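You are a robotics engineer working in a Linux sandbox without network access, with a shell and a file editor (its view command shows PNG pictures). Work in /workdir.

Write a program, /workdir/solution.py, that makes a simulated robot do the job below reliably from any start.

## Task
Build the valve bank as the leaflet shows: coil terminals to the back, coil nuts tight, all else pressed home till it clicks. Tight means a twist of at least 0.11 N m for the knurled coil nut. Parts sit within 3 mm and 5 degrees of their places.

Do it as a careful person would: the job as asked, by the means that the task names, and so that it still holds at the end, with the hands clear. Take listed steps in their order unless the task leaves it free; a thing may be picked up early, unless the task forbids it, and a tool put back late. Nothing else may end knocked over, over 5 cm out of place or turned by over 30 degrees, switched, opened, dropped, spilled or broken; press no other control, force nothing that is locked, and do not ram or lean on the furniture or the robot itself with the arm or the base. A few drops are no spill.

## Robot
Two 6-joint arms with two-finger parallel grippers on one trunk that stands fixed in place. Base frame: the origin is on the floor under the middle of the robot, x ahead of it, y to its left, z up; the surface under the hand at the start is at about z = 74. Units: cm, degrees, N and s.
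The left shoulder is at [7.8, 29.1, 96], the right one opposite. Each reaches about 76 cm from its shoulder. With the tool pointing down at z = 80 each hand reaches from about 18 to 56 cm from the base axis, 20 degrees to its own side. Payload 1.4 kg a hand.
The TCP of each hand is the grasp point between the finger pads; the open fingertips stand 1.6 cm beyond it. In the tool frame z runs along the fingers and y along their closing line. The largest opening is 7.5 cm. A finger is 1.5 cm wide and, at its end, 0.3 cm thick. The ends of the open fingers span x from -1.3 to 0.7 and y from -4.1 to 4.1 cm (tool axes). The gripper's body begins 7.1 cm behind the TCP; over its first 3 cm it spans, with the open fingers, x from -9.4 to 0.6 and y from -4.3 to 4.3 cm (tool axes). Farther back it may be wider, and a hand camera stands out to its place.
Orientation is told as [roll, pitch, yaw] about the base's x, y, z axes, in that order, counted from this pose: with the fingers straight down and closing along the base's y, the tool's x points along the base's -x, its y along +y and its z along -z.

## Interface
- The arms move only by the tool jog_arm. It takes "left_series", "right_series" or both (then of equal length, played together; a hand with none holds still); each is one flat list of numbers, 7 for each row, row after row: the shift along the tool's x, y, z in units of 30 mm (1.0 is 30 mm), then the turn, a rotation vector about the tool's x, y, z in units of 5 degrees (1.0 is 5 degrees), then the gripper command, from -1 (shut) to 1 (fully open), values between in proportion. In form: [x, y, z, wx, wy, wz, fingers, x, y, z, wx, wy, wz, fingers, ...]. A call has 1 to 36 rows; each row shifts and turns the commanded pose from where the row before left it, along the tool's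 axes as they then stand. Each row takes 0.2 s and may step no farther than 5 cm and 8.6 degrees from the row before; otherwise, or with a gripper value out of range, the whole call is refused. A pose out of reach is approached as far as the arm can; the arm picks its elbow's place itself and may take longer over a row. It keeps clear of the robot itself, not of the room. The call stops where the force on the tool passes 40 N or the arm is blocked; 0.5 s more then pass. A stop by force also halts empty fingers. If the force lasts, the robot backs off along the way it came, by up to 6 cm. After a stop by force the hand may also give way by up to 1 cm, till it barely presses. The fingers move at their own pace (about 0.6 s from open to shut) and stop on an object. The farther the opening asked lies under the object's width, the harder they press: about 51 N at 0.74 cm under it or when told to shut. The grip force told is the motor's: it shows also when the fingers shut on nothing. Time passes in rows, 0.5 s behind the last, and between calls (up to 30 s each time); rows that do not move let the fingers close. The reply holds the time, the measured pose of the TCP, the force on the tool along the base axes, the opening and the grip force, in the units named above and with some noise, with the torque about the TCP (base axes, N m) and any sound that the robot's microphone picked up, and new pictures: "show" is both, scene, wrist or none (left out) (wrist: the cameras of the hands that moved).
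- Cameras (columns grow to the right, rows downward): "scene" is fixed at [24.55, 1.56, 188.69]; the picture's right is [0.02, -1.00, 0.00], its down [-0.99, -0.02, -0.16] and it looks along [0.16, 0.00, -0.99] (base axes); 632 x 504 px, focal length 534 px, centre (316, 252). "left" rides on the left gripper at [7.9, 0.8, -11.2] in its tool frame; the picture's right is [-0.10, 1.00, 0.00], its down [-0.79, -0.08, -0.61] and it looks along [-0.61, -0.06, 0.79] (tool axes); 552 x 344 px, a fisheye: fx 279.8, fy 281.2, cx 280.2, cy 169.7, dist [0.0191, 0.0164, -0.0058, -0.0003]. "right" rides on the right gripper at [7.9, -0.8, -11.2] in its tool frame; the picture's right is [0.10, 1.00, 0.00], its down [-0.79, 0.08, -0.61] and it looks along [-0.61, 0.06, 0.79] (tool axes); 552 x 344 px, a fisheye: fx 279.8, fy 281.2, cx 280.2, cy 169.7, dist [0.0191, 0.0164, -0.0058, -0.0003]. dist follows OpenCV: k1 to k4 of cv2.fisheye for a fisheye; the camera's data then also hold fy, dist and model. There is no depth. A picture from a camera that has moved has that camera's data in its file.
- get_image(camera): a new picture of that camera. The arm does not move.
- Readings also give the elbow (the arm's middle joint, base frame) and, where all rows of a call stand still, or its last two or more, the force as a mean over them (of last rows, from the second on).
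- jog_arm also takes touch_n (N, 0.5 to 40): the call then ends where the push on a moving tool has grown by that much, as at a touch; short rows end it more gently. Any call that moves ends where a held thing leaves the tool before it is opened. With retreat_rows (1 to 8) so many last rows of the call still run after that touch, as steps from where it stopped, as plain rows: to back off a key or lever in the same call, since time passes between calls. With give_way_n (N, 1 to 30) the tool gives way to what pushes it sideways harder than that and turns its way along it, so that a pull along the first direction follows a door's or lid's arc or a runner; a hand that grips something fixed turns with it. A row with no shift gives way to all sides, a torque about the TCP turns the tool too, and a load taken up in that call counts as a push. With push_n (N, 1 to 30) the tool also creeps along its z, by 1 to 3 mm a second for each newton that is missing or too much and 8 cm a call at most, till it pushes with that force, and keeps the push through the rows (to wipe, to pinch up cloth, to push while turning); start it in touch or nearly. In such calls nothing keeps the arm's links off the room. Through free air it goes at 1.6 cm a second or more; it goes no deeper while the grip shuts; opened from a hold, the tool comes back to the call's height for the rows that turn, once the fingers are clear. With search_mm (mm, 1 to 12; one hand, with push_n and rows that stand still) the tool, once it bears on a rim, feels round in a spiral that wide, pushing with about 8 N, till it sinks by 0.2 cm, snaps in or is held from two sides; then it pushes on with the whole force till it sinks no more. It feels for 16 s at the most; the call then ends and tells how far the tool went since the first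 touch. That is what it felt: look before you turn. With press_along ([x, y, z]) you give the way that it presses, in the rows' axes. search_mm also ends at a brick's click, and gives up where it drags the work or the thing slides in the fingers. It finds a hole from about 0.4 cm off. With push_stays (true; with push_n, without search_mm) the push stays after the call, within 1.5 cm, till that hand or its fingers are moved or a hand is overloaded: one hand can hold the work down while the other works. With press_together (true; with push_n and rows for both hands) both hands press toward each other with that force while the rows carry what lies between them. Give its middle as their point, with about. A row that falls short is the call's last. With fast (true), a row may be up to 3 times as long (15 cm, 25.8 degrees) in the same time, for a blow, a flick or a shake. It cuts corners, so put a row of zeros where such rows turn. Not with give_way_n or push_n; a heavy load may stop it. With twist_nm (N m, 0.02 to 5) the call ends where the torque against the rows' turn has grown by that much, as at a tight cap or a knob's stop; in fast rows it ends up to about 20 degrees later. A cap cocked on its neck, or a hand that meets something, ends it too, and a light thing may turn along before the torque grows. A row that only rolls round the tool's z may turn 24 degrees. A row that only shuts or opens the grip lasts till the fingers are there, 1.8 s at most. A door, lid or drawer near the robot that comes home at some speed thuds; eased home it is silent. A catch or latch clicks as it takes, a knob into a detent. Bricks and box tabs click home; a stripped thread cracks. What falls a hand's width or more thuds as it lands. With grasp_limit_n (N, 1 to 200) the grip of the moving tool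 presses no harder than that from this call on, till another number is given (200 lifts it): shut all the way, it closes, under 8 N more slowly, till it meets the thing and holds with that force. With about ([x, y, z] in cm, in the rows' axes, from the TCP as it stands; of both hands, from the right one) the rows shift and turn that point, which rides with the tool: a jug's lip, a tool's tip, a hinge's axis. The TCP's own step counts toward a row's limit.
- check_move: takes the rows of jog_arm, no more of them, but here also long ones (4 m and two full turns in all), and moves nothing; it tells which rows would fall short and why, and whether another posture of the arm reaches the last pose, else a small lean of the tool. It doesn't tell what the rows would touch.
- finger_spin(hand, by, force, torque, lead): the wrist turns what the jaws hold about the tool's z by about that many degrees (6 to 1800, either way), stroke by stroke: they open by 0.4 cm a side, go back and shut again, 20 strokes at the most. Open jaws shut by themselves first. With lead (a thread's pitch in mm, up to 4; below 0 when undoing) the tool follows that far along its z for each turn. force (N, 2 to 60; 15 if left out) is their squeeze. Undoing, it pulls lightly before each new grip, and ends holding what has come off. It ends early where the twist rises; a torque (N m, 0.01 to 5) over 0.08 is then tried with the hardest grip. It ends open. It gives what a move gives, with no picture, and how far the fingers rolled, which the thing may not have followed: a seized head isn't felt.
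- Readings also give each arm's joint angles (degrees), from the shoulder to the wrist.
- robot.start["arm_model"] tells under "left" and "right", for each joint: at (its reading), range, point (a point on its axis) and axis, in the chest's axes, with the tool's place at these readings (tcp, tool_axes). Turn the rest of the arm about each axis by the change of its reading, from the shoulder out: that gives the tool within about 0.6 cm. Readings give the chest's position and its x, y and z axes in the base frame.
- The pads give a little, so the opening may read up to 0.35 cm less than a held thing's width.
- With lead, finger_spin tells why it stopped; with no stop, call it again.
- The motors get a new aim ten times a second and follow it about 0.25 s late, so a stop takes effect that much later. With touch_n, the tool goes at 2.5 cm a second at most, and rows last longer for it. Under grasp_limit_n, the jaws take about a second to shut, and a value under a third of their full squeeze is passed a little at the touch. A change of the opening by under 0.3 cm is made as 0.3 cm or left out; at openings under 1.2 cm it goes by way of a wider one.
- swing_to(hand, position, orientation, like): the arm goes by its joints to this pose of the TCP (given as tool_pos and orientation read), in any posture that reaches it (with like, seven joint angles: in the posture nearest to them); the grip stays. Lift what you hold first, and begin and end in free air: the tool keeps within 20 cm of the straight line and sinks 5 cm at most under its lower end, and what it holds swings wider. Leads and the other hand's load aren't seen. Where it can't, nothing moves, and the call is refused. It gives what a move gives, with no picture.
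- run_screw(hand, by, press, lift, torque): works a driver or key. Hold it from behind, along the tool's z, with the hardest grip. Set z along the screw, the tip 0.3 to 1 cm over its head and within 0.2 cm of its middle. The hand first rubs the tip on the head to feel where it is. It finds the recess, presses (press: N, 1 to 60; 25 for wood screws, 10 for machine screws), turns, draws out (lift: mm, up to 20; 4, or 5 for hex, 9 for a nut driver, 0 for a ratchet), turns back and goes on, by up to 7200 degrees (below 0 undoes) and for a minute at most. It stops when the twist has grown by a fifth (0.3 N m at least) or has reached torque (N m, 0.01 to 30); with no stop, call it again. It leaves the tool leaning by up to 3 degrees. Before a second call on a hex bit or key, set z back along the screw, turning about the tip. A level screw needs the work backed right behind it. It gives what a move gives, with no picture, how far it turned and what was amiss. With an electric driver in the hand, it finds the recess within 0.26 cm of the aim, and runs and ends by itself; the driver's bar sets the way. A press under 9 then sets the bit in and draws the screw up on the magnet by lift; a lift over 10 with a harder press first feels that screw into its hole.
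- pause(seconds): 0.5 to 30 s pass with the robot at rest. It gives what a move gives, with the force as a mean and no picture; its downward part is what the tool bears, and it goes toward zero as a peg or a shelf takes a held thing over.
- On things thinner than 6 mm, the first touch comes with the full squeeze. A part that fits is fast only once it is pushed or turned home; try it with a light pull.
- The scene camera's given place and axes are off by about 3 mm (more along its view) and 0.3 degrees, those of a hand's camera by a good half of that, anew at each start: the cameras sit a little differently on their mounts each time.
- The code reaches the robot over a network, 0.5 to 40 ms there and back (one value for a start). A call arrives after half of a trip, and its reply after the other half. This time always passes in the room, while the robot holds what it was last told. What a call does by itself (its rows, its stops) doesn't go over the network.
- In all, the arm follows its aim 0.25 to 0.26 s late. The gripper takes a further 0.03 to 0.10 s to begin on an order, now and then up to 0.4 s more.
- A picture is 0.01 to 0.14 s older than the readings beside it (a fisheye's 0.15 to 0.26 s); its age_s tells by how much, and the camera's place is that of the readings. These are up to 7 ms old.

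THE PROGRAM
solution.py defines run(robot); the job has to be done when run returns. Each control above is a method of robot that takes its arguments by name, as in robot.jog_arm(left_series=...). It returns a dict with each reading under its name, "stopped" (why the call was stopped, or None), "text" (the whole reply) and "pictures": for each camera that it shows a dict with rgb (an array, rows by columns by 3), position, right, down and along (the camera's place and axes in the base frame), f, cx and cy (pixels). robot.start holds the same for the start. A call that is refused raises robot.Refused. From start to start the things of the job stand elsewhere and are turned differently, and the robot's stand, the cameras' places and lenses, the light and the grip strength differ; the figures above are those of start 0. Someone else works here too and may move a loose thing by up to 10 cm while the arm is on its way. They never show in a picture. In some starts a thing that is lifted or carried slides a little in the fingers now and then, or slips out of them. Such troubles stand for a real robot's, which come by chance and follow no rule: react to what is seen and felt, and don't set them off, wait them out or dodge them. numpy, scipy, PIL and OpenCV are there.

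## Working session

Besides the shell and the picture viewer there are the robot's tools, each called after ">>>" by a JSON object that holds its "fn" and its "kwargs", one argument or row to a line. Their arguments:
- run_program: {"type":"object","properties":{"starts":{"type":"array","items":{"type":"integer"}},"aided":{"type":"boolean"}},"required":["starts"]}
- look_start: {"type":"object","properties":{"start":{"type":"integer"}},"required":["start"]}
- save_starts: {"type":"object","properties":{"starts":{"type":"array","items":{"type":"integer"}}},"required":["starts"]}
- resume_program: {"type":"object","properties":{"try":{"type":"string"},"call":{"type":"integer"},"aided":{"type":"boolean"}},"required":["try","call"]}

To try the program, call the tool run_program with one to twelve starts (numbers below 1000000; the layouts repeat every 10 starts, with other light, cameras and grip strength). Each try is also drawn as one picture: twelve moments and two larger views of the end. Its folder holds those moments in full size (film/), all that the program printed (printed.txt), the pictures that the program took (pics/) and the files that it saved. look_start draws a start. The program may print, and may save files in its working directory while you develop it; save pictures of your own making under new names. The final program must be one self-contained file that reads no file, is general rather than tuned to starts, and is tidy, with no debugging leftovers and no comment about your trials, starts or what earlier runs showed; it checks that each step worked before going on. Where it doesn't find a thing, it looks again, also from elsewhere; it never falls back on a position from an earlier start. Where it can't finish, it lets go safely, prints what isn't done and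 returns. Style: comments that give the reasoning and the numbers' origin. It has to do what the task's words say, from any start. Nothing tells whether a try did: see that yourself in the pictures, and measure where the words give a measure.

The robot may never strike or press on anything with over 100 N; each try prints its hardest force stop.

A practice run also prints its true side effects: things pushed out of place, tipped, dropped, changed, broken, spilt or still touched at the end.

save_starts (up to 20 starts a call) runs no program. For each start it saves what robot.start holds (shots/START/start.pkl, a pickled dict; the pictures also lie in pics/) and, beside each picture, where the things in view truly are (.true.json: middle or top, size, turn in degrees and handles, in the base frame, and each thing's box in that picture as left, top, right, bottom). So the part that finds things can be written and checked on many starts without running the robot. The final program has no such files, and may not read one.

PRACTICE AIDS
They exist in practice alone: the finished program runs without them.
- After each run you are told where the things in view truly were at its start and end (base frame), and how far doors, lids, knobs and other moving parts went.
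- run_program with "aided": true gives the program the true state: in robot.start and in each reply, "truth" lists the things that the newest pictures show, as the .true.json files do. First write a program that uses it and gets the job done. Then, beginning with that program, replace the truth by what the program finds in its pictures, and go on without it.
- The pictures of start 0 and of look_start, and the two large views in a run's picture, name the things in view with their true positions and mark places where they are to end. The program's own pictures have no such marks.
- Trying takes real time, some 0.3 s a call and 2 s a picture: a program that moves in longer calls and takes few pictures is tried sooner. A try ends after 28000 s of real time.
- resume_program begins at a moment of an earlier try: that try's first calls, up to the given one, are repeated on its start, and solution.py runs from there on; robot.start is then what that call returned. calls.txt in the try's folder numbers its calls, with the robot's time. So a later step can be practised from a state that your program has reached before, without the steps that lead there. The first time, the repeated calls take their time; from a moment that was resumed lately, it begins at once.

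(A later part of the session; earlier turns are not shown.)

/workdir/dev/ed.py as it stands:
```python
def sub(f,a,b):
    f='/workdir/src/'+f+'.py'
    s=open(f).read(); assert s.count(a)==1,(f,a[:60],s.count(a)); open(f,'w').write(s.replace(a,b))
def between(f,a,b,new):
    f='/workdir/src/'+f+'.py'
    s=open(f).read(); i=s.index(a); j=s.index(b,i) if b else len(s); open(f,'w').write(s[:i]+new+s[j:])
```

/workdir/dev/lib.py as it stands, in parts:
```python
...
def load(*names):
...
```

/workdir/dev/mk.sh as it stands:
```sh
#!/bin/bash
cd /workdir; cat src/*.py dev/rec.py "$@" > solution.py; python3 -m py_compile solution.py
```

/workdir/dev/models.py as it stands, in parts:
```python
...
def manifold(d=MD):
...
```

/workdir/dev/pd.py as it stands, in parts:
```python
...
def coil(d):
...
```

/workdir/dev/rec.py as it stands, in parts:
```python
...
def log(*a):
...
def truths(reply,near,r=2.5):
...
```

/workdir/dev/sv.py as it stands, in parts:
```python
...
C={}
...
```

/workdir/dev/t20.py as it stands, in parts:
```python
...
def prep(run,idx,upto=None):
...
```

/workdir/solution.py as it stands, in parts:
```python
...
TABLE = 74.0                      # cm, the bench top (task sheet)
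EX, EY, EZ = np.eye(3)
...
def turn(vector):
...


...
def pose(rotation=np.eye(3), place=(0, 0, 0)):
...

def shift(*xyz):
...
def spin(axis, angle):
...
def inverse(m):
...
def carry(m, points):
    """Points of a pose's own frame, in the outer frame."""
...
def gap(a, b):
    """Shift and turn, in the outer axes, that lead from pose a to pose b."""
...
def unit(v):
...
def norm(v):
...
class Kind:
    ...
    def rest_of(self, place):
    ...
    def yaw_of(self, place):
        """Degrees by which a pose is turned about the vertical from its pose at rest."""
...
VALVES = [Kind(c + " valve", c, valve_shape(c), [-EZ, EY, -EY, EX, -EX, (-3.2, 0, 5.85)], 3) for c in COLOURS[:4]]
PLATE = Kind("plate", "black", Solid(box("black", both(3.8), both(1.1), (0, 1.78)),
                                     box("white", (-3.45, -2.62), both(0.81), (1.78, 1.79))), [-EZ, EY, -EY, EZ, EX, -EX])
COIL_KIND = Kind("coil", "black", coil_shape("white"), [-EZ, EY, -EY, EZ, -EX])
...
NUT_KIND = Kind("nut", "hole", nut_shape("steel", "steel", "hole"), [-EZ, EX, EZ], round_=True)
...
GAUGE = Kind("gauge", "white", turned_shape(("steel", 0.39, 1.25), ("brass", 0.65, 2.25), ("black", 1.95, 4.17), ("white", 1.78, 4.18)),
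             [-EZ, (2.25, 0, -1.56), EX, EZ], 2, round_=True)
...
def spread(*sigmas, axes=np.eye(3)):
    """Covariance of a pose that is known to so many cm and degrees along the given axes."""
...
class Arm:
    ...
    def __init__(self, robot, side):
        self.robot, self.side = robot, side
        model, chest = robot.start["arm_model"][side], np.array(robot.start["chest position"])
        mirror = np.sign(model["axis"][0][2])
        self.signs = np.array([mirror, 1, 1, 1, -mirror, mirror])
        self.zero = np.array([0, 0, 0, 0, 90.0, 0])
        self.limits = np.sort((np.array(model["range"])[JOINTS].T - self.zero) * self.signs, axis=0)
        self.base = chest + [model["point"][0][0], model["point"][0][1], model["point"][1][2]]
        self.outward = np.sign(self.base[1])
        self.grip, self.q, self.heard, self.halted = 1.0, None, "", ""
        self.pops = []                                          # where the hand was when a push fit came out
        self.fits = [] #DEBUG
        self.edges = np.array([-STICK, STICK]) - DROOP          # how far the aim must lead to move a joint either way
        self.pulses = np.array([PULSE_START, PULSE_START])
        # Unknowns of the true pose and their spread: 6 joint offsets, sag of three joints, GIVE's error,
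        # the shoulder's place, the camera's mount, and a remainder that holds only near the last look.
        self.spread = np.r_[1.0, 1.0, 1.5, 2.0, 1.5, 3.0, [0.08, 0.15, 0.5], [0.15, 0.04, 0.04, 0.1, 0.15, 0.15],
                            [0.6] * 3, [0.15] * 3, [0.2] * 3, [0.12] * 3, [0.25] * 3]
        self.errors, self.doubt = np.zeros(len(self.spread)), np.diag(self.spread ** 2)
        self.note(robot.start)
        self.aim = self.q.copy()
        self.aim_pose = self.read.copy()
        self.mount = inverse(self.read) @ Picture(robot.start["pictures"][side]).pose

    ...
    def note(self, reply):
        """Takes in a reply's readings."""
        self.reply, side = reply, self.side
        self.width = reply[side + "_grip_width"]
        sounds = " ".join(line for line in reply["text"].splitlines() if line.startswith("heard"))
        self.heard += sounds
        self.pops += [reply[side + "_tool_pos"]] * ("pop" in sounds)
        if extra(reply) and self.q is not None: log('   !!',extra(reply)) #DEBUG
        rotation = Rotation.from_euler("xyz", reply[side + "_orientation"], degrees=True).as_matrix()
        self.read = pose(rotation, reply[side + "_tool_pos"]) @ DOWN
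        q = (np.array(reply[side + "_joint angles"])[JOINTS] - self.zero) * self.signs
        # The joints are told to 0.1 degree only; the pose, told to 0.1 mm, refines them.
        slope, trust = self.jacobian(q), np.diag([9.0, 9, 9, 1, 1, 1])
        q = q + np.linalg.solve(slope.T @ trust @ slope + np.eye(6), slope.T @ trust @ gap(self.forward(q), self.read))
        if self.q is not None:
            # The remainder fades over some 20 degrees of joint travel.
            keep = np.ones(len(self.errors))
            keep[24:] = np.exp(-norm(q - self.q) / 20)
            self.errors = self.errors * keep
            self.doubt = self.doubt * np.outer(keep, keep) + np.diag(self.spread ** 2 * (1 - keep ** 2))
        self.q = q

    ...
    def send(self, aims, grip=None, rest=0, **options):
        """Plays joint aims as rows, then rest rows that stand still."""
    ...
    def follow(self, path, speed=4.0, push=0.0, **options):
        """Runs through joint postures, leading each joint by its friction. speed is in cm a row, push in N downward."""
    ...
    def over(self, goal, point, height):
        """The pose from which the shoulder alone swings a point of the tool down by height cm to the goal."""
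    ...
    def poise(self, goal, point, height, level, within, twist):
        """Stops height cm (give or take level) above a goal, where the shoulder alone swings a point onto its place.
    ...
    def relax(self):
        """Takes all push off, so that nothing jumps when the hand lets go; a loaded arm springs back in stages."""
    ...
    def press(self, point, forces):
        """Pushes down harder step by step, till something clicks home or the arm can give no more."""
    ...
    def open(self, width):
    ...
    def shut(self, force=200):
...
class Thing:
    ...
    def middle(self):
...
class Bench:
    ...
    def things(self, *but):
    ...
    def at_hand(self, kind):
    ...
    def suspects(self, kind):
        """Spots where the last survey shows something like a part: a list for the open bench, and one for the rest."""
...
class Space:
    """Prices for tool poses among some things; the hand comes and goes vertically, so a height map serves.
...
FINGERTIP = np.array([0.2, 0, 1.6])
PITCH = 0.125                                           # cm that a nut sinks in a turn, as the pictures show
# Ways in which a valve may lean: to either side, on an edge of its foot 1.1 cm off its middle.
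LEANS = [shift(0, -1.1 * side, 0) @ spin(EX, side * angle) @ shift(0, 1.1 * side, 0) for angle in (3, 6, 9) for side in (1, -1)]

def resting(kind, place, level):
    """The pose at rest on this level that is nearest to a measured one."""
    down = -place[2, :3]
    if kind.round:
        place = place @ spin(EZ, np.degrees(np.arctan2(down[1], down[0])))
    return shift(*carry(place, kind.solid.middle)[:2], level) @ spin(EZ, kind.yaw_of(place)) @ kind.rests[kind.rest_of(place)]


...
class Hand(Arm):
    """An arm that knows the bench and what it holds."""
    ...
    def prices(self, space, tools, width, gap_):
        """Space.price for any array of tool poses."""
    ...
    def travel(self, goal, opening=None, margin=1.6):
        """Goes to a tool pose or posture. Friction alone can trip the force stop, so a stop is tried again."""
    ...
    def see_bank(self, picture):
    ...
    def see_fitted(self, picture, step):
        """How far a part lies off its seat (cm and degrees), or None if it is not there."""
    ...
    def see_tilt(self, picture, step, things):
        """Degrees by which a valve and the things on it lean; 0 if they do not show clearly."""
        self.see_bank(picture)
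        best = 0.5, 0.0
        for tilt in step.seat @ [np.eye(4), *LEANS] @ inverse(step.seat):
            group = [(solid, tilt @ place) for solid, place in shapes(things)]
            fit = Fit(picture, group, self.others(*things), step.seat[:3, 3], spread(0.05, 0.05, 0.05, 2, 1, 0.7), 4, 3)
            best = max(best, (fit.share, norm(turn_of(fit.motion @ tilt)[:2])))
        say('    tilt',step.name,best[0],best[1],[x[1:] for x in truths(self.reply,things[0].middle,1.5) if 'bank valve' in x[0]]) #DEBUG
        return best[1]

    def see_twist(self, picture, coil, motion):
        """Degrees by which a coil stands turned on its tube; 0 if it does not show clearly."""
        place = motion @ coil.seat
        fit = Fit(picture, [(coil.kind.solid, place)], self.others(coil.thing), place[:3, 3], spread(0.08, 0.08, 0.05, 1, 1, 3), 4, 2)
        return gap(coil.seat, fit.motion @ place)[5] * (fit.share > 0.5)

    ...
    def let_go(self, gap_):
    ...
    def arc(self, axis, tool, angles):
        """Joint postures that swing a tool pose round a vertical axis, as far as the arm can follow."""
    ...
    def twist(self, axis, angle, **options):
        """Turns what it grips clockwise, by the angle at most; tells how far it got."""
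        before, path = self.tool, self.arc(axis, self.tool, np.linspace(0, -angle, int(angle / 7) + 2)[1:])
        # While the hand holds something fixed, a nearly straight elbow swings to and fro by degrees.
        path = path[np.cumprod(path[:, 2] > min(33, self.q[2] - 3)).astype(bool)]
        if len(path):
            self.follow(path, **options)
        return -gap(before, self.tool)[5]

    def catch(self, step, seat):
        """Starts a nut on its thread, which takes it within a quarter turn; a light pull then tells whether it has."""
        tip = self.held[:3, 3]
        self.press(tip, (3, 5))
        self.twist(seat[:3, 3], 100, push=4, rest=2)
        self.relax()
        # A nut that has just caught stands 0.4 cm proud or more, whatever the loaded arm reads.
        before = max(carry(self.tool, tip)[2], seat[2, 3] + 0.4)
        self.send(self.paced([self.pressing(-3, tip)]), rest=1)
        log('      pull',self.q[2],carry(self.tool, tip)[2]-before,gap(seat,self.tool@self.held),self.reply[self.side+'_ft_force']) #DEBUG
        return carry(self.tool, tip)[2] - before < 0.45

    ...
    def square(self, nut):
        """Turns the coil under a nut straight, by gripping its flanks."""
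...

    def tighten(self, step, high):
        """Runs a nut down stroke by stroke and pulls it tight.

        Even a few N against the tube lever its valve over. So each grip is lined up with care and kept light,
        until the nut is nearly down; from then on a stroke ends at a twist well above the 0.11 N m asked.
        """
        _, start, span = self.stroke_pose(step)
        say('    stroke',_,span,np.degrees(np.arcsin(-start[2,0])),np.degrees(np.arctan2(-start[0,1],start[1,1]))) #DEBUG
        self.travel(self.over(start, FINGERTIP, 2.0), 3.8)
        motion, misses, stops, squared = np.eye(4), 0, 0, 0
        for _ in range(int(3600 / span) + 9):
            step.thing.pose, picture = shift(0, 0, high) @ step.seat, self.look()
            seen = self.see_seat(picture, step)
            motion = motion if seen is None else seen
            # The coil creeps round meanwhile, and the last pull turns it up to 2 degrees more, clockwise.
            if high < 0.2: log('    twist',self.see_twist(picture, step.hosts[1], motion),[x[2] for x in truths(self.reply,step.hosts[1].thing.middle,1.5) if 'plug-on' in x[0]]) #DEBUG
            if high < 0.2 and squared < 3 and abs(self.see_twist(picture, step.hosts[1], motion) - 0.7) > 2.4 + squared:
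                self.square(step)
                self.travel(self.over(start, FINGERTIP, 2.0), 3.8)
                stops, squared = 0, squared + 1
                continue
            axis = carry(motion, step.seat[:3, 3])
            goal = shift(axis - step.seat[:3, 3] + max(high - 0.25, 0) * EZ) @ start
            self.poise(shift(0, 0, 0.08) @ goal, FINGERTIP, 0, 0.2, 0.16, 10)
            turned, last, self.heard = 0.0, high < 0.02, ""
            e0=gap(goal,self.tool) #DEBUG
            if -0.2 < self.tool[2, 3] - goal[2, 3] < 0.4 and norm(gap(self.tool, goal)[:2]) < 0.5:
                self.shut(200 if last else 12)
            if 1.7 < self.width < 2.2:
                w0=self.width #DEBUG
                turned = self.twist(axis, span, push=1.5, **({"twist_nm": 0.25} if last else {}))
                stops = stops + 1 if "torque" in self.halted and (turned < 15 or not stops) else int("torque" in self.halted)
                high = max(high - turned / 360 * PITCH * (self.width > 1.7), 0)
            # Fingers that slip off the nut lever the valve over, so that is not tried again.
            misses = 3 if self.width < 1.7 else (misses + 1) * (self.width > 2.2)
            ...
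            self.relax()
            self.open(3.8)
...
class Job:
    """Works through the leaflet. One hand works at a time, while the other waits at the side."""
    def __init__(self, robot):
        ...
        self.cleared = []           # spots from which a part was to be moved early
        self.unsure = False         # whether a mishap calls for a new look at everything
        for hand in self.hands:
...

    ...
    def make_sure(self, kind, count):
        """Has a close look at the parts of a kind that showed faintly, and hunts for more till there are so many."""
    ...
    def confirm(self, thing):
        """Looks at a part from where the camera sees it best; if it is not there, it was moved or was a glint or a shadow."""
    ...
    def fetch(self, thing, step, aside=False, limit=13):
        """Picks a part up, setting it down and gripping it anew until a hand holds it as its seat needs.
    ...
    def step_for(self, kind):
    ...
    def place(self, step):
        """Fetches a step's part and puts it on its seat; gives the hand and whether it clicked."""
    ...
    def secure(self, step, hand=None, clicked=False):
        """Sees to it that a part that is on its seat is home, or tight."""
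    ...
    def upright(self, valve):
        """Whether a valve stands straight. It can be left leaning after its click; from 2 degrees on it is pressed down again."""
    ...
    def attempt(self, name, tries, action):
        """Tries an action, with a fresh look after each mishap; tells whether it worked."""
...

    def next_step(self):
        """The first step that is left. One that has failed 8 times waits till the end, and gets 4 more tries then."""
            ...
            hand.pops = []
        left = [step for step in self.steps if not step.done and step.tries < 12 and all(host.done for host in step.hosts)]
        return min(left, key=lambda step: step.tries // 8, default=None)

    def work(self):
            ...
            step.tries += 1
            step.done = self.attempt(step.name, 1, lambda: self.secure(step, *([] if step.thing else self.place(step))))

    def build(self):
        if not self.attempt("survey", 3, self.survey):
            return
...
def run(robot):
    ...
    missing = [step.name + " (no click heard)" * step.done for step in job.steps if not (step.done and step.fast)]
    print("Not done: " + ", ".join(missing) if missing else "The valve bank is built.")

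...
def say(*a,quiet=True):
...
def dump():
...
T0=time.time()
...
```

```bash
cd /workdir; for d in runs/03[6789]_*; do echo -n "$(basename $d) snaps $(grep -o 'heard: [^]'"'"']*' $d/log.txt | grep -o snap | wc -l) pops $(grep -o 'heard: [^]'"'"']*' $d/log.txt | grep -o pop | wc -l) | "; done | fold -w 200; echo; grep -oh "heard: [^]']*" runs/03[6789]_*/log.txt | sort | uniq -c; for d in runs/03[6789]_*; do awk -v d=$d '/^=====/{s=$0} /^    look/{l=$0} /heard: .*pop/{print d, substr(s,7,30), l}' $d/log.txt; done
```

```text
036_start50 snaps 22 pops 0 | 036_start51 snaps 24 pops 1 | 036_start52 snaps 22 pops 0 | 036_start53 snaps 22 pops 0 | 036_start54 snaps 22 pops 0 | 036_start55 snaps 22 pops 0 | 036_start56 snaps 22
 pops 0 | 036_start57 snaps 4 pops 0 | 036_start58 snaps 22 pops 0 | 036_start59 snaps 22 pops 0 | 037_start60 snaps 24 pops 1 | 037_start61 snaps 24 pops 1 | 037_start62 snaps 22 pops 0 | 037_start63
 snaps 21 pops 0 | 037_start64 snaps 22 pops 0 | 037_start65 snaps 21 pops 0 | 037_start66 snaps 22 pops 0 | 037_start67 snaps 22 pops 0 | 037_start68 snaps 22 pops 0 | 037_start69 snaps 22 pops 0 | 0
37_start78 snaps 22 pops 0 | 038_start1000 snaps 22 pops 0 | 038_start1001 snaps 22 pops 0 | 038_start1002 snaps 22 pops 0 | 038_start1003 snaps 22 pops 0 | 038_start1004 snaps 22 pops 0 | 038_start10
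05 snaps 22 pops 0 | 038_start1006 snaps 21 pops 0 | 038_start1007 snaps 22 pops 0 | 038_start1008 snaps 22 pops 0 | 038_start1009 snaps 22 pops 0 | 038_start1018 snaps 22 pops 0 | 039_start2000 snaps
 22 pops 0 | 039_start2001 snaps 22 pops 0 | 039_start2002 snaps 22 pops 0 | 039_start2003 snaps 22 pops 0 | 039_start2004 snaps 22 pops 0 | 039_start2005 snaps 22 pops 0 | 039_start2006 snaps 21 pops
 0 | 039_start2007 snaps 20 pops 0 | 039_start2008 snaps 22 pops 0 | 039_start2009 snaps 22 pops 0 | 039_start2011 snaps 22 pops 1 | 
      4 heard: pop
    466 heard: snap
    433 heard: snap 
      9 heard: snap stopped in row 2 (left hand): the arm was blocked; the commanded pose is now the measured one
      1 heard: snap stopped in row 2 (left hand): the force on the tool passed its limit at 40 N (the readings are from after the stop); the commanded pose is now the measured one
     14 heard: snap stopped in row 2 (right hand): the arm was blocked; the commanded pose is now the measured one
      5 heard: snap stopped in row 2 (right hand): the force on the tool passed its limit at 40 N (the readings are from after the stop); the commanded pose is now the measured one
runs/036_start51 stopper in the orange valve 30     look 225 insert stopper in the orange valve 3140.2
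runs/037_start60 stopper in the orange valve 27     look 211 insert stopper in the orange valve 2826.7
runs/037_start61 stopper in the yellow valve 22     look 221 insert stopper in the yellow valve 3154.7
runs/039_start2011 nut on the orange valve 2349.7     look 236 insert nut on the orange valve 3268.1
```

```bash
cd /workdir; for d in runs/03[6789]_*; do echo -n "$(basename $d | cut -c10-) $(grep '!!' $d/log.txt | grep -o snap | wc -l)-$(grep '!!' $d/log.txt | grep -o pop | wc -l) | "; done | fold -w 200; echo; grep -h -B12 -A12 "heard: pop" runs/037_start60/log.txt | grep -v "poise\|pulse\|obs\|held" | cut -c1-150; grep -h -B30 "  off \(gauge\|nipple\|back silencer\|blue valve\|stopper.*\) None" runs/03[89]_*/log.txt | grep "  off\|pressed\|SNAG" | cut -c1-140
```

```text
50 11-0 | 51 12-1 | 52 11-0 | 53 11-0 | 54 11-0 | 55 11-0 | 56 11-0 | 57 2-0 | 58 11-0 | 59 11-0 | 60 12-1 | 61 12-1 | 62 11-0 | 63 11-0 | 64 11-0 | 65 11-0 | 66 11-0 | 67 11-0 | 68 11-0 | 69 11-0 | 7
8 11-0 | 1000 11-0 | 1001 11-0 | 1002 11-0 | 1003 11-0 | 1004 11-0 | 1005 11-0 | 1006 11-0 | 1007 11-0 | 1008 11-0 | 1009 11-0 | 1018 11-0 | 2000 11-0 | 2001 11-0 | 2002 11-0 | 2003 11-0 | 2004 11-0 |
 2005 11-0 | 2006 11-0 | 2007 10-0 | 2008 11-0 | 2009 11-0 | 2011 11-1 | 
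    entry 1 [0.08 0.14 0.34 1.07 1.15 0.13]
      lower 1.56 2.16 [ 0.05  1.99 -0.04 -0.9  -0.2   0.06] [-1.72  1.48]
      press 4 [45.74 -6.34 79.3 ] [0.9, -0.3, 5.4] 1.13  
      press 8 [45.77 -6.27 79.31] [1.0, 1.2, 9.7] 1.13  
      press 12 [45.74 -6.16 79.35] [-0.1, 0.8, 15.0] 1.13  
      press 16 [45.8  -6.15 79.36] [0.6, 0.1, 19.1] 1.13  
   !! ['heard: snap']
      press 20 [45.72 -6.26 79.22] [1.4, 0.1, 21.7] 1.13 heard: snap 
    pressed stopper in the orange valve True True [ -0.07   0.18  -0.05   0.17   1.51 -29.38]
   !! ['heard: pop']
    look 212 check stopper in the orange valve 2839.0
      fitted stopper in the orange valve 0.0 0.64 54 [ 0.   -0.02  0.08  0.34 -0.09  0.  ]
      fitted stopper in the orange valve 0.4 0.74 54 [-0.01 -0.    0.4  -0.32 -0.9  -0.  ]
    off stopper in the orange valve [-0.01 -0.    0.4  -0.32 -0.9  -0.  ] [([45.8, -6.8, 80.9], 155.0, 0)]
    look 213 check yellow valve 2848.6
      fitted yellow valve 0.0 0.81 414 [ 0.    0.04  0.03  0.58 -0.23  0.28]
      fitted yellow valve 0.4 0.82 418 [-0.02  0.03  0.07  0.82 -0.4   0.24]
    off yellow valve [-0.02  0.03  0.07  0.82 -0.4   0.24] [([48.5, -2.0, 80.6], -90.0, 0)]
    tap right 1.73 lean 10.0 yaw 105.0
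SNAG stopper in the orange valve Snag('the part or its seat is not in sight') ['<lambda>', 'place', 'insert', 'offer']
    off stopper in the orange valve None []
SNAG back silencer Snag('the part sits askew in the fingers') ['place', 'insert', 'offer', 'way_in']
    off back silencer None []
SNAG blue valve Snag('the part slipped out of the fingers') ['insert', 'offer', 'travel', 'check_load']
    off blue valve None []
SNAG stopper in the orange valve Snag('the part or its seat is not in sight') ['<lambda>', 'place', 'insert', 'offer']
    off stopper in the orange valve None []
SNAG stopper in the orange valve Snag('the part or its seat is not in sight') ['<lambda>', 'place', 'insert', 'offer']
    off stopper in the orange valve None []
    pressed gauge False False [ -0.4   -0.03   1.26   1.91   2.68 136.56]
SNAG gauge Snag('the arm was stopped') ['place', 'insert', 'offer', 'poise']
    off gauge None []
    pressed nipple False False [ 0.4  -0.31  1.33 -2.38 -0.88 -0.62]
SNAG nipple Snag('the part does not find its seat') ['attempt', '<lambda>', 'place', 'insert']
    off nipple None []
SNAG stopper in the yellow valve Snag('the part or its seat is not in sight') ['<lambda>', 'place', 'insert', 'offer']
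    off stopper in the yellow valve None []
```

```bash
cd /workdir; cat > /tmp/e4.py <<'EOF'
from ed import *
between('h_hand','# Ways in which a valve may lean','''

def resting''','''# Ways in which a valve may lean, on one of the four edges of its foot (7.6 by 2.2 cm).
LEANS = [shift(edge) @ spin(unit(np.cross(EZ, edge)), angle) @ shift(-edge)
         for edge in (3.8 * EX, -3.8 * EX, 1.1 * EY, -1.1 * EY) for angle in (3, 6.5, 10)]
''')
sub('h_hand','''things on it lean; 0 if they do not show clearly."""
        self.see_bank(picture)
        best = 0.5, 0.0
''','''things on it lean; 90 if they do not show where they belong."""
        self.see_bank(picture)
        best = 0.55, 90.0
''')
sub('h_hand','''spread(0.08, 0.08, 0.05, 1, 1, 3), 4, 2)
        return gap(coil.seat''','''spread(0.08, 0.08, 0.05, 1, 1, 10), 4, 2)
        return gap(coil.seat''')
sub('h_hand','''np.linspace(0, -angle, int(angle / 7) + 2)[1:])''','''np.linspace(0, -angle, int(abs(angle) / 7) + 2)[1:])''')
sub('h_hand','''        tip = self.held[:3, 3]
        self.press(tip, (3, 5))
        self.twist(seat[:3, 3], 100, push=4, rest=2)
''','''        tip, space = self.held[:3, 3], Space(self.bench.things(self.thing), step.support)
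        # The grip was chosen for 60 degrees; beyond that the hand turns only as far as it stays clear of the bank.
        tools = shift(seat[:3, 3]) @ spin(EZ, -np.arange(70.0, 101, 10)) @ shift(-seat[:3, 3]) @ self.tool
        more = np.cumprod(self.prices(space, tools, self.width, 0.15) < np.inf).sum()
        self.press(tip, (3, 5))
        self.twist(seat[:3, 3], 60 + 10 * more, push=4, rest=2)
''')
sub('h_hand','''    def tighten(self, step, high):''','''    def slacken(self, axis, start):
        """Undoes a tight nut by 40 degrees, which frees the coil under it."""
        self.follow(self.arc(axis, self.over(start, FINGERTIP, 0.6), np.linspace(0, -40, 7)))
        self.poise(shift(axis + 0.08 * EZ) @ spin(EZ, -40) @ shift(-axis) @ start, FINGERTIP, 0, 0.2, 0.16, 10)
        self.shut()
        self.twist(axis, -40)
        log('    slackened',gap(start,self.tool),self.width,self.halted) #DEBUG
        self.relax()
        self.open(3.8)

    def tighten(self, step, high):''')
between('h_hand','''            # The coil creeps round meanwhile''','''            self.poise(shift(0, 0, 0.08) @ goal''','''            axis = carry(motion, step.seat[:3, 3])
            goal = shift(axis - step.seat[:3, 3] + max(high - 0.25, 0) * EZ) @ start
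            # The coil creeps round by up to 2 degrees a stroke, and the camera tells some 0.8 of its turn.
            if high < 0.2: log('    twist',self.see_twist(picture, step.hosts[1], motion),[x[2] for x in truths(self.reply,step.hosts[1].thing.middle,1.5) if 'plug-on' in x[0]]) #DEBUG
            if stops and not squared and FORCE(self, step): self.slacken(axis, goal); self.square(step); self.travel(self.over(start, FINGERTIP, 2.0), 3.8); stops, squared = 0, 1; continue #DEBUG
            if high < 0.2 and squared < 4 and abs(self.see_twist(picture, step.hosts[1], motion) - 0.2) > 2.3 + 0.4 * stops:
                if stops:
                    self.slacken(axis, goal)
                self.square(step)
                self.travel(self.over(start, FINGERTIP, 2.0), 3.8)
                stops, squared = 0, squared + 1
                continue
''')
sub('h_hand','for _ in range(int(3600 / span) + 9):','for _ in range(int(3600 / span) + 15):')
sub('e_arm','''        self.pops = []                                          # where the hand was when a push fit came out
''','''        self.clicks, self.pop = 0, None                         # push fits heard to go in, less those that came out, and where
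''')
sub('e_arm','''        self.pops += [reply[side + "_tool_pos"]] * ("pop" in sounds)
''','''        self.clicks += sounds.count("snap") + sounds.count("click") - sounds.count("pop")
        self.pop = reply[side + "_tool_pos"] if "pop" in sounds else self.pop
''')
sub('i_job','''        self.unsure = False         # whether''','''        self.suspects = []          # steps whose part may be the one that was heard to pop out
        self.unsure = False         # whether''')
between('i_job','''    def next_step(self):''','''        left = [step for step''','''    def push_fits(self):
        return [step for step in self.steps if step.fast and step.kind not in (COIL_KIND, NUT_KIND)]

    def popped(self):
        """Whether a part that had clicked home is out again, by the count of all clicks and pops."""
        return sum(hand.clicks for hand in self.hands) < len(self.push_fits())

    def next_step(self):
        """The first step that is left. One that has failed 8 times waits till the end, and gets 4 more tries then."""
        # A part that is 1 mm out does not show it, so the parts are pressed in turn, from the pop outward, till one clicks.
        for hand in self.hands:
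            if hand.pop is not None:
                self.suspects = sorted(self.push_fits(), key=lambda step: norm((step.seat[:3, 3] - hand.pop)[:2]))
                hand.pop = None
        if self.suspects and self.popped() and all(step.done for step in self.push_fits()):
            self.suspects.pop(0).done = False
''')
sub('i_job','''lambda: self.secure(step, *([] if step.thing else self.place(step))))
''','''lambda: self.secure(step, *([] if step.thing else self.place(step))))
            if step.hosts and step.hosts[0].done and not step.done:
                self.attempt(step.hosts[0].name, 1, lambda: self.upright(step.hosts[0]))
''')
sub('i_job','''    print("Not done: "''','''    missing += ["a part that has popped out"] * job.popped()
    print("Not done: "''')
s=open('/workdir/dev/rec.py').read()
if 'FORCE' not in s: open('/workdir/dev/rec.py','a').write('\n\ndef FORCE(hand, step): return False\n')
EOF
PYTHONPATH=dev python3 /tmp/e4.py; dev/mk.sh; python3 dev/undef.py solution.py; cd dev; cat > t26.py <<'EOF'
from t20 import *
for run,ids,k in (('039_start2011',(327,),0),('038_start1001',(208,209,211,212),3)):
  for i in ids:
    J,h,P=prep(run,i); v=J.steps[k]; things=[s.thing for s in J.steps if s.thing and v in (s,*s.hosts)]
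    a=h.see_tilt(P,v,things); sh=OUT[-1][2]; J,h,P=prep(run,i); t0=time.time(); print(run,i,sh,a,h.see_fitted(P,J.steps[k]),time.time()-t0)
C.clear()
for d in sorted(glob.glob('/workdir/runs/039_*')):
    run=os.path.basename(d)[:13]; R=pickle.load(open(d+'/rec.pkl','rb')); ids=[i for i,r in enumerate(R) if r['tag']=='inspect'][-4:]; del R
    out=[]
    for k,i in enumerate(ids):
        J,h,P=prep(run,i); v=J.steps[k]; things=[s.thing for s in J.steps if s.thing and v in (s,*s.hosts)]
        t0=time.time(); a=h.see_tilt(P,v,things); out.append(f"{OUT[-1][2]:.2f}/{a:.1f}")
    print(run,out,round(time.time()-t0,1),flush=True); C.clear()
EOF
timeout 500 python3 t26.py
```

```text
undefined set()
unknown self attrs {'STEP'}
unused set()
039_start2011 327 0.8001364 11.162687962192352 [ 0.1 -0.1  0.7 -0.4 11.7 -0.8] 0.8978252410888672
038_start1001 208 0.8058472 3.803524546883606 [-0.   0.1  0.  -3.9 -0.1 -0.8] 1.0517849922180176
038_start1001 209 0.7370384 7.031953378635014 [-0.   0.   0.1 -6.5 -0.1 -0.2] 1.0173695087432861
038_start1001 211 0.8753438 9.012920583939195 [ 0.   0.   0.2 -8.2  0.5  0.2] 0.8244919776916504
038_start1001 212 0.89199126 9.015628114620538 [-0.   0.   0.2 -8.7  0.3 -0.2] 0.774848461151123
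039_start2000 ['0.87/0.7', '0.87/1.3', '0.83/0.4', '0.82/0.7'] 0.9
039_start2001 ['0.89/1.3', '0.89/1.1', '0.85/0.6', '0.83/0.2'] 0.9
039_start2002 ['0.89/0.8', '0.85/1.2', '0.81/0.2', '0.79/0.3'] 1.0
039_start2003 ['0.88/1.1', '0.87/0.5', '0.84/0.4', '0.82/0.7'] 1.0
039_start2004 ['0.90/0.8', '0.82/0.7', '0.74/0.4', '0.75/0.2'] 1.0
039_start2005 ['0.88/0.2', '0.87/0.8', '0.80/0.4', '0.76/0.1'] 0.9
039_start2006 ['0.87/1.1', '0.83/0.5', '0.81/0.3', '0.68/0.7'] 0.8
039_start2007 ['0.86/1.1', '0.82/0.2', '0.77/0.5', '0.70/1.6'] 0.8
039_start2008 ['0.84/1.1', '0.78/1.0', '0.66/0.2', '0.68/0.1'] 0.8
039_start2009 ['0.86/0.6', '0.85/0.4', '0.81/0.1', '0.69/0.6'] 0.8
039_start2011 ['0.80/11.2', '0.83/1.8', '0.80/0.6', '0.77/0.7'] 0.9
```

```bash
cd /workdir; cat > dev/e50.py <<'EOF'

KEEP=('blue valve','green valve','plate','coil on the blue valve','coil on the green valve','nut on the blue valve','gauge','nipple')
def SKIP(step): return step.name not in KEEP or time.time()-T0>1900
def FORCE(hand, step): return True
_work, _set_down, RNG = Job.work, Hand.set_down, []
def _drop(self, place, tool, gap_):
    thing=self.thing; space=Space(self.bench.things(thing),TABLE)
    rot=turn(RNG[0].normal(size=(600,3))*45); mid=carry(place,thing.kind.solid.middle)
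    goals=pose(rot,mid+[0,0,5.5])@shift(-mid)@place@inverse(self.held)
    tilt=np.degrees(np.arccos(rot[:,2,2]))
    goal=goals[np.argmin(self.prices(space,goals,self.width,1.5)+np.abs(tilt-RNG[0].uniform(60,110))/5)]
    self.travel(goal); self.let_go(1.5); thing.pose=place; self.send([],rest=5)
def _scramble(self):
    if not RNG:
        RNG.append(np.random.default_rng(int(abs(self.bench.manifold.middle[0]*1000))))
        Hand.set_down=_drop; kinds=((GAUGE,1),(PLATE,1),(COIL_KIND,3),(VALVES[1],1))
        for kind,n in kinds:
            for thing in sorted(self.bench.at_hand(kind),key=lambda t:t.middle[0])[:n]:
                say('== dropping',kind.name,thing.middle)
                if thing in self.bench.loose: self.attempt('drop',1,lambda:self.fetch(thing,self.step_for(kind),aside=True))
        Hand.set_down=_set_down; self.unsure=True
        def stock(kind,n):
            self.make_sure(kind,sum(s.kind is kind for s in self.steps))
            for thing in sorted(self.bench.at_hand(kind),key=lambda t:t.middle[0])[:n]:
                before=kind.rest_of(thing.pose); ok=self.confirm(thing)
                h=min(self.hands,key=lambda h:-h.reply['time'])
                say('== dropped',kind.name,thing.middle,'rest',before,kind.rest_of(thing.pose),'yaw',kind.yaw_of(thing.pose),ok,truths(h.reply,thing.middle,2.5))
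        for kind,n in kinds: self.attempt('stock',1,lambda:stock(kind,n))
        dump()
    _work(self)
Job.work=_scramble
EOF
dev/mk.sh dev/e50.py; python3 dev/undef.py solution.py
```

```text
undefined set()
unknown self attrs {'STEP'}
unused set()
```

>>> {"fn": "run_program", "kwargs": {
  "starts": [100,103,105,106,107,109],
  "aided": true
}}

```text
start 100: the program ran to its end; ended at 1821 s after 1114 calls; force stops 0; side effects: none; picture: runs/040_start100/film.png
truly, at the start (base frame, cm): plug-on coil middle [54.5, 43.7, 75.3], turned -101.0 degrees; plug-on coil middle [45.0, 22.2, 75.3], turned -78.0 degrees; plug-on coil middle [60.7, 27.3, 75.3], turned -62.0 degrees; plug-on coil middle [64.7, 11.2, 75.3], turned -83.0 degrees; blue bank valve middle [48.6, 28.3, 77.0], turned -121.0 degrees; green bank valve middle [33.7, 29.9, 75.1], turned -97.0 degrees; yellow bank valve middle [63.0, 2.0, 75.1], turned 174.0 degrees; orange bank valve middle [72.4, 33.0, 75.1], turned 80.0 degrees; knurled coil nut middle [37.4, -34.8, 74.6], turned -1.0 degrees; knurled coil nut middle [27.3, -31.9, 74.6], turned -37.0 degrees; knurled coil nut middle [59.4, -18.8, 74.6], turned 147.0 degrees; knurled coil nut middle [42.9, -46.8, 74.6], turned -130.0 degrees; blanking plate middle [43.7, 40.4, 74.9], turned 51.0 degrees; port stopper middle [39.0, -30.4, 74.6], turned -105.0 degrees; port stopper middle [62.7, -32.1, 74.6], turned 152.0 degrees; push-in gauge middle [33.8, -27.3, 76.1], turned 105.0 degrees
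truly, at the end (base frame, cm): plug-on coil middle [44.1, 40.5, 75.3], turned -133.0 degrees; plug-on coil middle [51.6, 2.9, 81.7], turned -90.0 degrees; plug-on coil middle [33.1, 31.9, 76.0], turned 155.0 degrees; plug-on coil middle [51.6, 7.6, 81.7], turned -90.0 degrees; blue bank valve middle [48.5, 7.6, 80.6], turned -90.0 degrees; green bank valve middle [48.5, 2.8, 80.6], turned -90.0 degrees; yellow bank valve middle [36.3, -5.6, 75.1], turned 116.0 degrees; orange bank valve middle [72.4, 33.0, 75.1], turned 80.0 degrees; knurled coil nut middle [37.4, -34.8, 74.6], turned -1.0 degrees; knurled coil nut middle [27.3, -31.9, 74.6], turned -37.0 degrees; knurled coil nut middle [50.9, 7.7, 83.6], turned -121.0 degrees; knurled coil nut middle [42.9, -46.8, 74.6], turned -130.0 degrees; blanking plate middle [48.5, -11.6, 78.5], turned -90.0 degrees; port stopper middle [39.0, -30.4, 74.6], turned -105.0 degrees; port stopper middle [62.7, -32.1, 74.6], turned 152.0 degrees; push-in gauge middle [50.5, 13.0, 78.3], turned -104.0 degrees
drop: a finger has landed on something
coil on the green valve: the part is not where it was
Not done: yellow valve, orange valve, coil on the yellow valve, coil on the orange valve, nut on the green valve, nut on the yellow valve, nut on the orange valve, stopper in the yellow valve, stopper in the orange valve, back silencer, front silencer

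start 103: the program ran to its end; ended at 4292 s after 2057 calls; force stops 0; side effects: none; picture: runs/040_start103/film.png
truly, at the start (base frame, cm): plug-on coil middle [43.8, 31.4, 75.3], turned -115.0 degrees; plug-on coil middle [48.0, 38.1, 75.3], turned -102.0 degrees; plug-on coil middle [62.0, 27.4, 75.3], turned -85.0 degrees; plug-on coil middle [58.2, 9.8, 75.3], turned -110.0 degrees; blue bank valve middle [46.3, 25.1, 77.0], turned -60.0 degrees; green bank valve middle [61.3, 51.4, 75.1], turned -179.0 degrees; yellow bank valve middle [33.3, -9.5, 75.1], turned 46.0 degrees; orange bank valve middle [30.5, 33.4, 75.1], turned -114.0 degrees; knurled coil nut middle [63.2, -10.5, 74.6], turned 164.0 degrees; knurled coil nut middle [36.0, -22.0, 74.6], turned 32.0 degrees; knurled coil nut middle [69.1, -34.2, 74.6], turned -28.0 degrees; knurled coil nut middle [46.8, -36.1, 74.6], turned 163.0 degrees; blanking plate middle [55.0, 36.1, 74.9], turned 151.0 degrees; port stopper middle [65.2, -19.1, 74.6], turned -42.0 degrees; port stopper middle [35.8, -36.3, 74.6], turned 145.0 degrees; push-in gauge middle [50.4, -49.3, 76.1], turned 176.0 degrees
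truly, at the end (base frame, cm): plug-on coil middle [44.3, 35.4, 75.3], turned 8.0 degrees; plug-on coil middle [78.1, 35.3, 76.0], turned -31.0 degrees; plug-on coil middle [51.6, 2.8, 81.7], turned -90.0 degrees; plug-on coil middle [51.6, 7.7, 81.7], turned -90.0 degrees; blue bank valve middle [48.5, 7.6, 80.6], turned -90.0 degrees; green bank valve middle [48.5, 2.8, 80.6], turned -90.0 degrees; yellow bank valve middle [33.4, -9.5, 75.1], turned 45.0 degrees; orange bank valve middle [30.5, 33.4, 75.1], turned -114.0 degrees; knurled coil nut middle [50.9, 7.7, 83.6], turned -130.0 degrees; knurled coil nut middle [36.0, -22.0, 74.6], turned 32.0 degrees; knurled coil nut middle [69.1, -34.2, 74.6], turned -28.0 degrees; knurled coil nut middle [46.8, -36.1, 74.6], turned 163.0 degrees; blanking plate middle [48.5, -11.6, 78.5], turned -90.0 degrees; port stopper middle [65.2, -19.1, 74.6], turned -42.0 degrees; port stopper middle [35.8, -36.3, 74.6], turned 145.0 degrees; push-in gauge middle [30.4, -6.6, 76.0], turned -150.0 degrees
gauge: it is nowhere to be seen
gauge: it is nowhere to be seen
gauge: it is nowhere to be seen
gauge: it is nowhere to be seen
gauge: it is nowhere to be seen
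gauge: it is nowhere to be seen
Not done: yellow valve, orange valve, coil on the yellow valve, coil on the orange valve, nut on the green valve, nut on the yellow valve, nut on the orange valve, stopper in the yellow valve, stopper in the orange valve, back silencer, front silencer, gauge, nipple

start 105: the program ran to its end; ended at 3449 s after 1830 calls; force stops 0; side effects: bank gauge on the floor; picture: runs/040_start105/film.png
truly, at the start (base frame, cm): plug-on coil middle [59.7, 35.2, 75.3], turned -8.0 degrees; plug-on coil middle [60.3, 22.8, 75.3], turned -76.0 degrees; plug-on coil middle [44.0, 27.7, 75.3], turned -81.0 degrees; plug-on coil middle [51.0, 22.1, 75.3], turned -53.0 degrees; blue bank valve middle [36.8, 23.5, 77.0], turned -90.0 degrees; green bank valve middle [57.7, 45.1, 75.1], turned 46.0 degrees; yellow bank valve middle [36.3, -1.6, 75.1], turned -20.0 degrees; orange bank valve middle [33.7, 35.1, 75.1], turned -2.0 degrees; knurled coil nut middle [63.2, -40.7, 74.6], turned -123.0 degrees; knurled coil nut middle [63.3, -35.7, 74.6], turned 58.0 degrees; knurled coil nut middle [57.0, -28.5, 74.6], turned -67.0 degrees; knurled coil nut middle [34.4, -30.7, 74.6], turned 175.0 degrees; blanking plate middle [33.0, 12.1, 74.9], turned 57.0 degrees; port stopper middle [57.2, -16.7, 74.6], turned -93.0 degrees; port stopper middle [37.3, -20.3, 74.6], turned -71.0 degrees; push-in gauge middle [59.4, 0.4, 76.1], turned -179.0 degrees
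truly, at the end (base frame, cm): plug-on coil middle [23.7, 16.2, 75.1], turned 96.0 degrees; plug-on coil middle [51.5, 2.6, 81.8], turned -90.0 degrees; plug-on coil middle [47.3, 31.7, 75.1], turned -93.0 degrees; plug-on coil middle [51.6, -2.2, 81.7], turned -91.0 degrees; blue bank valve middle [48.5, 2.6, 80.7], turned -91.0 degrees; green bank valve middle [48.5, -2.2, 80.6], turned -90.0 degrees; yellow bank valve middle [36.3, -1.6, 75.1], turned -20.0 degrees; orange bank valve middle [33.9, 35.2, 75.1], turned 66.0 degrees; knurled coil nut middle [63.2, -40.7, 74.6], turned -123.0 degrees; knurled coil nut middle [63.3, -35.7, 74.6], turned 58.0 degrees; knurled coil nut middle [50.8, 2.6, 83.7], turned 40.0 degrees; knurled coil nut middle [34.4, -30.7, 74.6], turned 175.0 degrees; blanking plate middle [48.5, -16.6, 78.5], turned -90.0 degrees; port stopper middle [57.2, -16.7, 74.6], turned -93.0 degrees; port stopper middle [37.3, -20.3, 74.6], turned -71.0 degrees; supply nipple middle [32.4, -12.9, 74.9], turned 44.0 degrees
green valve: the fingers missed the part
green valve: the fingers missed the part
green valve: the fingers missed the part
green valve: a finger has landed on something
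plate: the part slipped out of the fingers
plate: the part does not find its seat
plate: the part does not find its seat
plate: the part does not find its seat
plate: the part or its seat is not in sight
nut on the blue valve: the part is not where it was
gauge: it is nowhere to be seen
gauge: the part is not where it was
Not done: yellow valve, orange valve, coil on the yellow valve, coil on the orange valve, nut on the green valve, nut on the yellow valve, nut on the orange valve, stopper in the yellow valve, stopper in the orange valve, back silencer, front silencer, gauge, nipple

start 106: the program ran to its end; ended at 4121 s after 2034 calls; force stops 0; side effects: bank gauge on the floor; picture: runs/040_start106/film.png
truly, at the start (base frame, cm): plug-on coil middle [66.1, 22.6, 75.3], turned -87.0 degrees; plug-on coil middle [56.2, 22.9, 75.3], turned -110.0 degrees; plug-on coil middle [48.6, 7.2, 75.3], turned -111.0 degrees; plug-on coil middle [65.2, 6.1, 75.3], turned -61.0 degrees; blue bank valve middle [37.5, 2.0, 77.0], turned -106.0 degrees; green bank valve middle [40.9, 28.0, 75.1], turned 80.0 degrees; yellow bank valve middle [63.0, -3.9, 75.1], turned -66.0 degrees; orange bank valve middle [42.5, 16.3, 77.0], turned -117.0 degrees; knurled coil nut middle [37.8, -14.8, 74.6], turned -75.0 degrees; knurled coil nut middle [34.0, -48.8, 74.6], turned 84.0 degrees; knurled coil nut middle [37.4, -24.3, 74.6], turned -151.0 degrees; knurled coil nut middle [37.6, -29.6, 74.6], turned -17.0 degrees; blanking plate middle [60.0, 29.8, 74.9], turned 124.0 degrees; port stopper middle [63.2, -54.8, 74.6], turned 101.0 degrees; port stopper middle [39.6, -40.9, 74.6], turned -64.0 degrees; push-in gauge middle [34.0, -41.9, 76.1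], turned -158.0 degrees
truly, at the end (base frame, cm): plug-on coil middle [66.1, 22.6, 75.3], turned -87.0 degrees; plug-on coil middle [27.0, 12.3, 76.0], turned 13.0 degrees; plug-on coil middle [51.6, -7.4, 81.7], turned -90.0 degrees; plug-on coil middle [51.6, -12.2, 81.7], turned 90.0 degrees; blue bank valve middle [48.5, -7.4, 80.6], turned -90.0 degrees; green bank valve middle [48.5, -12.2, 80.6], turned -90.0 degrees; yellow bank valve middle [41.2, -55.3, 75.1], turned -69.0 degrees; orange bank valve middle [42.5, 16.3, 77.0], turned -117.0 degrees; knurled coil nut middle [55.8, 44.0, 74.3], turned -83.0 degrees; knurled coil nut middle [34.0, -48.8, 74.6], turned 84.0 degrees; knurled coil nut middle [50.9, -7.4, 83.6], turned -75.0 degrees; knurled coil nut middle [37.6, -29.6, 74.6], turned -17.0 degrees; blanking plate middle [48.5, -26.6, 78.5], turned -90.0 degrees; port stopper middle [63.2, -54.8, 74.6], turned 101.0 degrees; port stopper middle [42.2, -43.3, 74.7], turned -13.0 degrees; supply nipple middle [61.5, -17.7, 74.9], turned -115.0 degrees
blue valve: a finger has landed on something
nut on the blue valve: the part is not on its seat
gauge: the part slipped out of the fingers
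gauge: it is nowhere to be seen
gauge: it is nowhere to be seen
gauge: it is nowhere to be seen
gauge: it is nowhere to be seen
gauge: it is nowhere to be seen
gauge: it is nowhere to be seen
Not done: yellow valve, orange valve, coil on the yellow valve, coil on the orange valve, nut on the green valve, nut on the yellow valve, nut on the orange valve, stopper in the yellow valve, stopper in the orange valve, back silencer, front silencer, gauge, nipple

start 107: the program ran to its end; ended at 1915 s after 1104 calls; force stops 0; side effects: none; picture: runs/040_start107/film.png
truly, at the start (base frame, cm): plug-on coil middle [66.7, 18.8, 75.3], turned -96.0 degrees; plug-on coil middle [64.9, 12.3, 75.3], turned -94.0 degrees; plug-on coil middle [52.3, 15.1, 75.3], turned -108.0 degrees; plug-on coil middle [60.4, -5.4, 75.3], turned -53.0 degrees; blue bank valve middle [38.1, 9.2, 77.0], turned -67.0 degrees; green bank valve middle [45.8, 32.3, 75.1], turned 88.0 degrees; yellow bank valve middle [73.0, 10.4, 75.1], turned 22.0 degrees; orange bank valve middle [75.8, 24.8, 75.1], turned 165.0 degrees; knurled coil nut middle [44.9, -38.5, 74.6], turned 45.0 degrees; knurled coil nut middle [57.5, -36.1, 74.6], turned -45.0 degrees; knurled coil nut middle [33.0, -54.9, 74.6], turned 104.0 degrees; knurled coil nut middle [38.9, -38.7, 74.6], turned -142.0 degrees; blanking plate middle [61.5, -18.4, 74.9], turned -63.0 degrees; port stopper middle [64.2, -41.4, 74.6], turned -115.0 degrees; port stopper middle [69.4, -57.6, 74.6], turned -12.0 degrees; push-in gauge middle [41.6, -31.8, 76.1], turned -174.0 degrees
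truly, at the end (base frame, cm): plug-on coil middle [66.7, 18.8, 75.3], turned -96.0 degrees; plug-on coil middle [64.9, 12.3, 75.3], turned -94.0 degrees; plug-on coil middle [51.6, -12.2, 81.7], turned -90.0 degrees; plug-on coil middle [51.6, -7.5, 81.7], turned -90.0 degrees; blue bank valve middle [48.5, -7.4, 80.6], turned -90.0 degrees; green bank valve middle [48.5, -12.2, 80.6], turned -90.0 degrees; yellow bank valve middle [73.0, 10.4, 75.1], turned 22.0 degrees; orange bank valve middle [75.8, 24.8, 75.1], turned 165.0 degrees; knurled coil nut middle [44.9, -38.5, 74.6], turned 45.0 degrees; knurled coil nut middle [50.9, -7.5, 83.6], turned 65.0 degrees; knurled coil nut middle [33.0, -54.9, 74.6], turned 104.0 degrees; knurled coil nut middle [38.9, -38.7, 74.6], turned -142.0 degrees; blanking plate middle [48.5, -26.6, 78.5], turned -90.0 degrees; port stopper middle [64.2, -41.4, 74.6], turned -115.0 degrees; port stopper middle [36.1, -29.9, 74.7], turned -165.0 degrees; push-in gauge middle [50.5, -2.0, 78.3], turned -175.0 degrees
drop: the part is not where it was
green valve: it is nowhere to be seen
green valve: a finger has landed on something
Not done: yellow valve, orange valve, coil on the yellow valve, coil on the orange valve, nut on the green valve, nut on the yellow valve, nut on the orange valve, stopper in the yellow valve, stopper in the orange valve, back silencer, front silencer

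start 109: the program ran to its end; ended at 1658 s after 951 calls; force stops 0; side effects: none; picture: runs/040_start109/film.png
truly, at the start (base frame, cm): plug-on coil middle [40.9, 25.9, 75.3], turned 143.0 degrees; plug-on coil middle [43.4, 14.5, 75.3], turned -87.0 degrees; plug-on coil middle [56.1, 10.0, 75.3], turned -106.0 degrees; plug-on coil middle [59.0, 1.3, 75.3], turned 114.0 degrees; blue bank valve middle [47.5, 9.2, 77.0], turned -91.0 degrees; green bank valve middle [49.0, 25.7, 75.1], turned -93.0 degrees; yellow bank valve middle [62.1, -18.6, 75.1], turned 51.0 degrees; orange bank valve middle [31.9, 27.9, 75.1], turned 35.0 degrees; knurled coil nut middle [34.3, -32.6, 74.6], turned -53.0 degrees; knurled coil nut middle [61.1, -27.7, 74.6], turned 146.0 degrees; knurled coil nut middle [41.9, -49.9, 74.6], turned -129.0 degrees; knurled coil nut middle [47.6, -69.4, 74.6], turned 30.0 degrees; blanking plate middle [71.7, 26.4, 74.9], turned -10.0 degrees; port stopper middle [63.0, -35.5, 74.6], turned -116.0 degrees; port stopper middle [41.1, -28.3, 74.6], turned 53.0 degrees; push-in gauge middle [36.5, -58.0, 76.1], turned -126.0 degrees
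truly, at the end (base frame, cm): plug-on coil middle [32.8, 19.2, 75.3], turned 19.0 degrees; plug-on coil middle [38.2, 7.3, 75.3], turned -113.0 degrees; plug-on coil middle [51.6, -7.5, 81.7], turned -90.0 degrees; plug-on coil middle [51.6, -12.3, 81.7], turned -90.0 degrees; blue bank valve middle [48.5, -7.4, 80.6], turned -91.0 degrees; green bank valve middle [48.5, -12.2, 80.6], turned -90.0 degrees; yellow bank valve middle [62.1, -18.6, 75.1], turned 51.0 degrees; orange bank valve middle [31.9, 27.9, 75.1], turned 35.0 degrees; knurled coil nut middle [34.3, -32.6, 74.6], turned -53.0 degrees; knurled coil nut middle [50.9, -7.5, 83.6], turned -146.0 degrees; knurled coil nut middle [41.9, -49.9, 74.6], turned -129.0 degrees; knurled coil nut middle [47.6, -69.4, 74.6], turned 30.0 degrees; blanking plate middle [48.5, -26.6, 78.5], turned -89.0 degrees; port stopper middle [63.0, -35.5, 74.6], turned -116.0 degrees; port stopper middle [41.1, -28.3, 74.6], turned 53.0 degrees; push-in gauge middle [50.5, -2.0, 78.3], turned -41.0 degrees
Not done: yellow valve, orange valve, coil on the yellow valve, coil on the orange valve, nut on the green valve, nut on the yellow valve, nut on the orange valve, stopper in the yellow valve, stopper in the orange valve, back silencer, front silencer
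```

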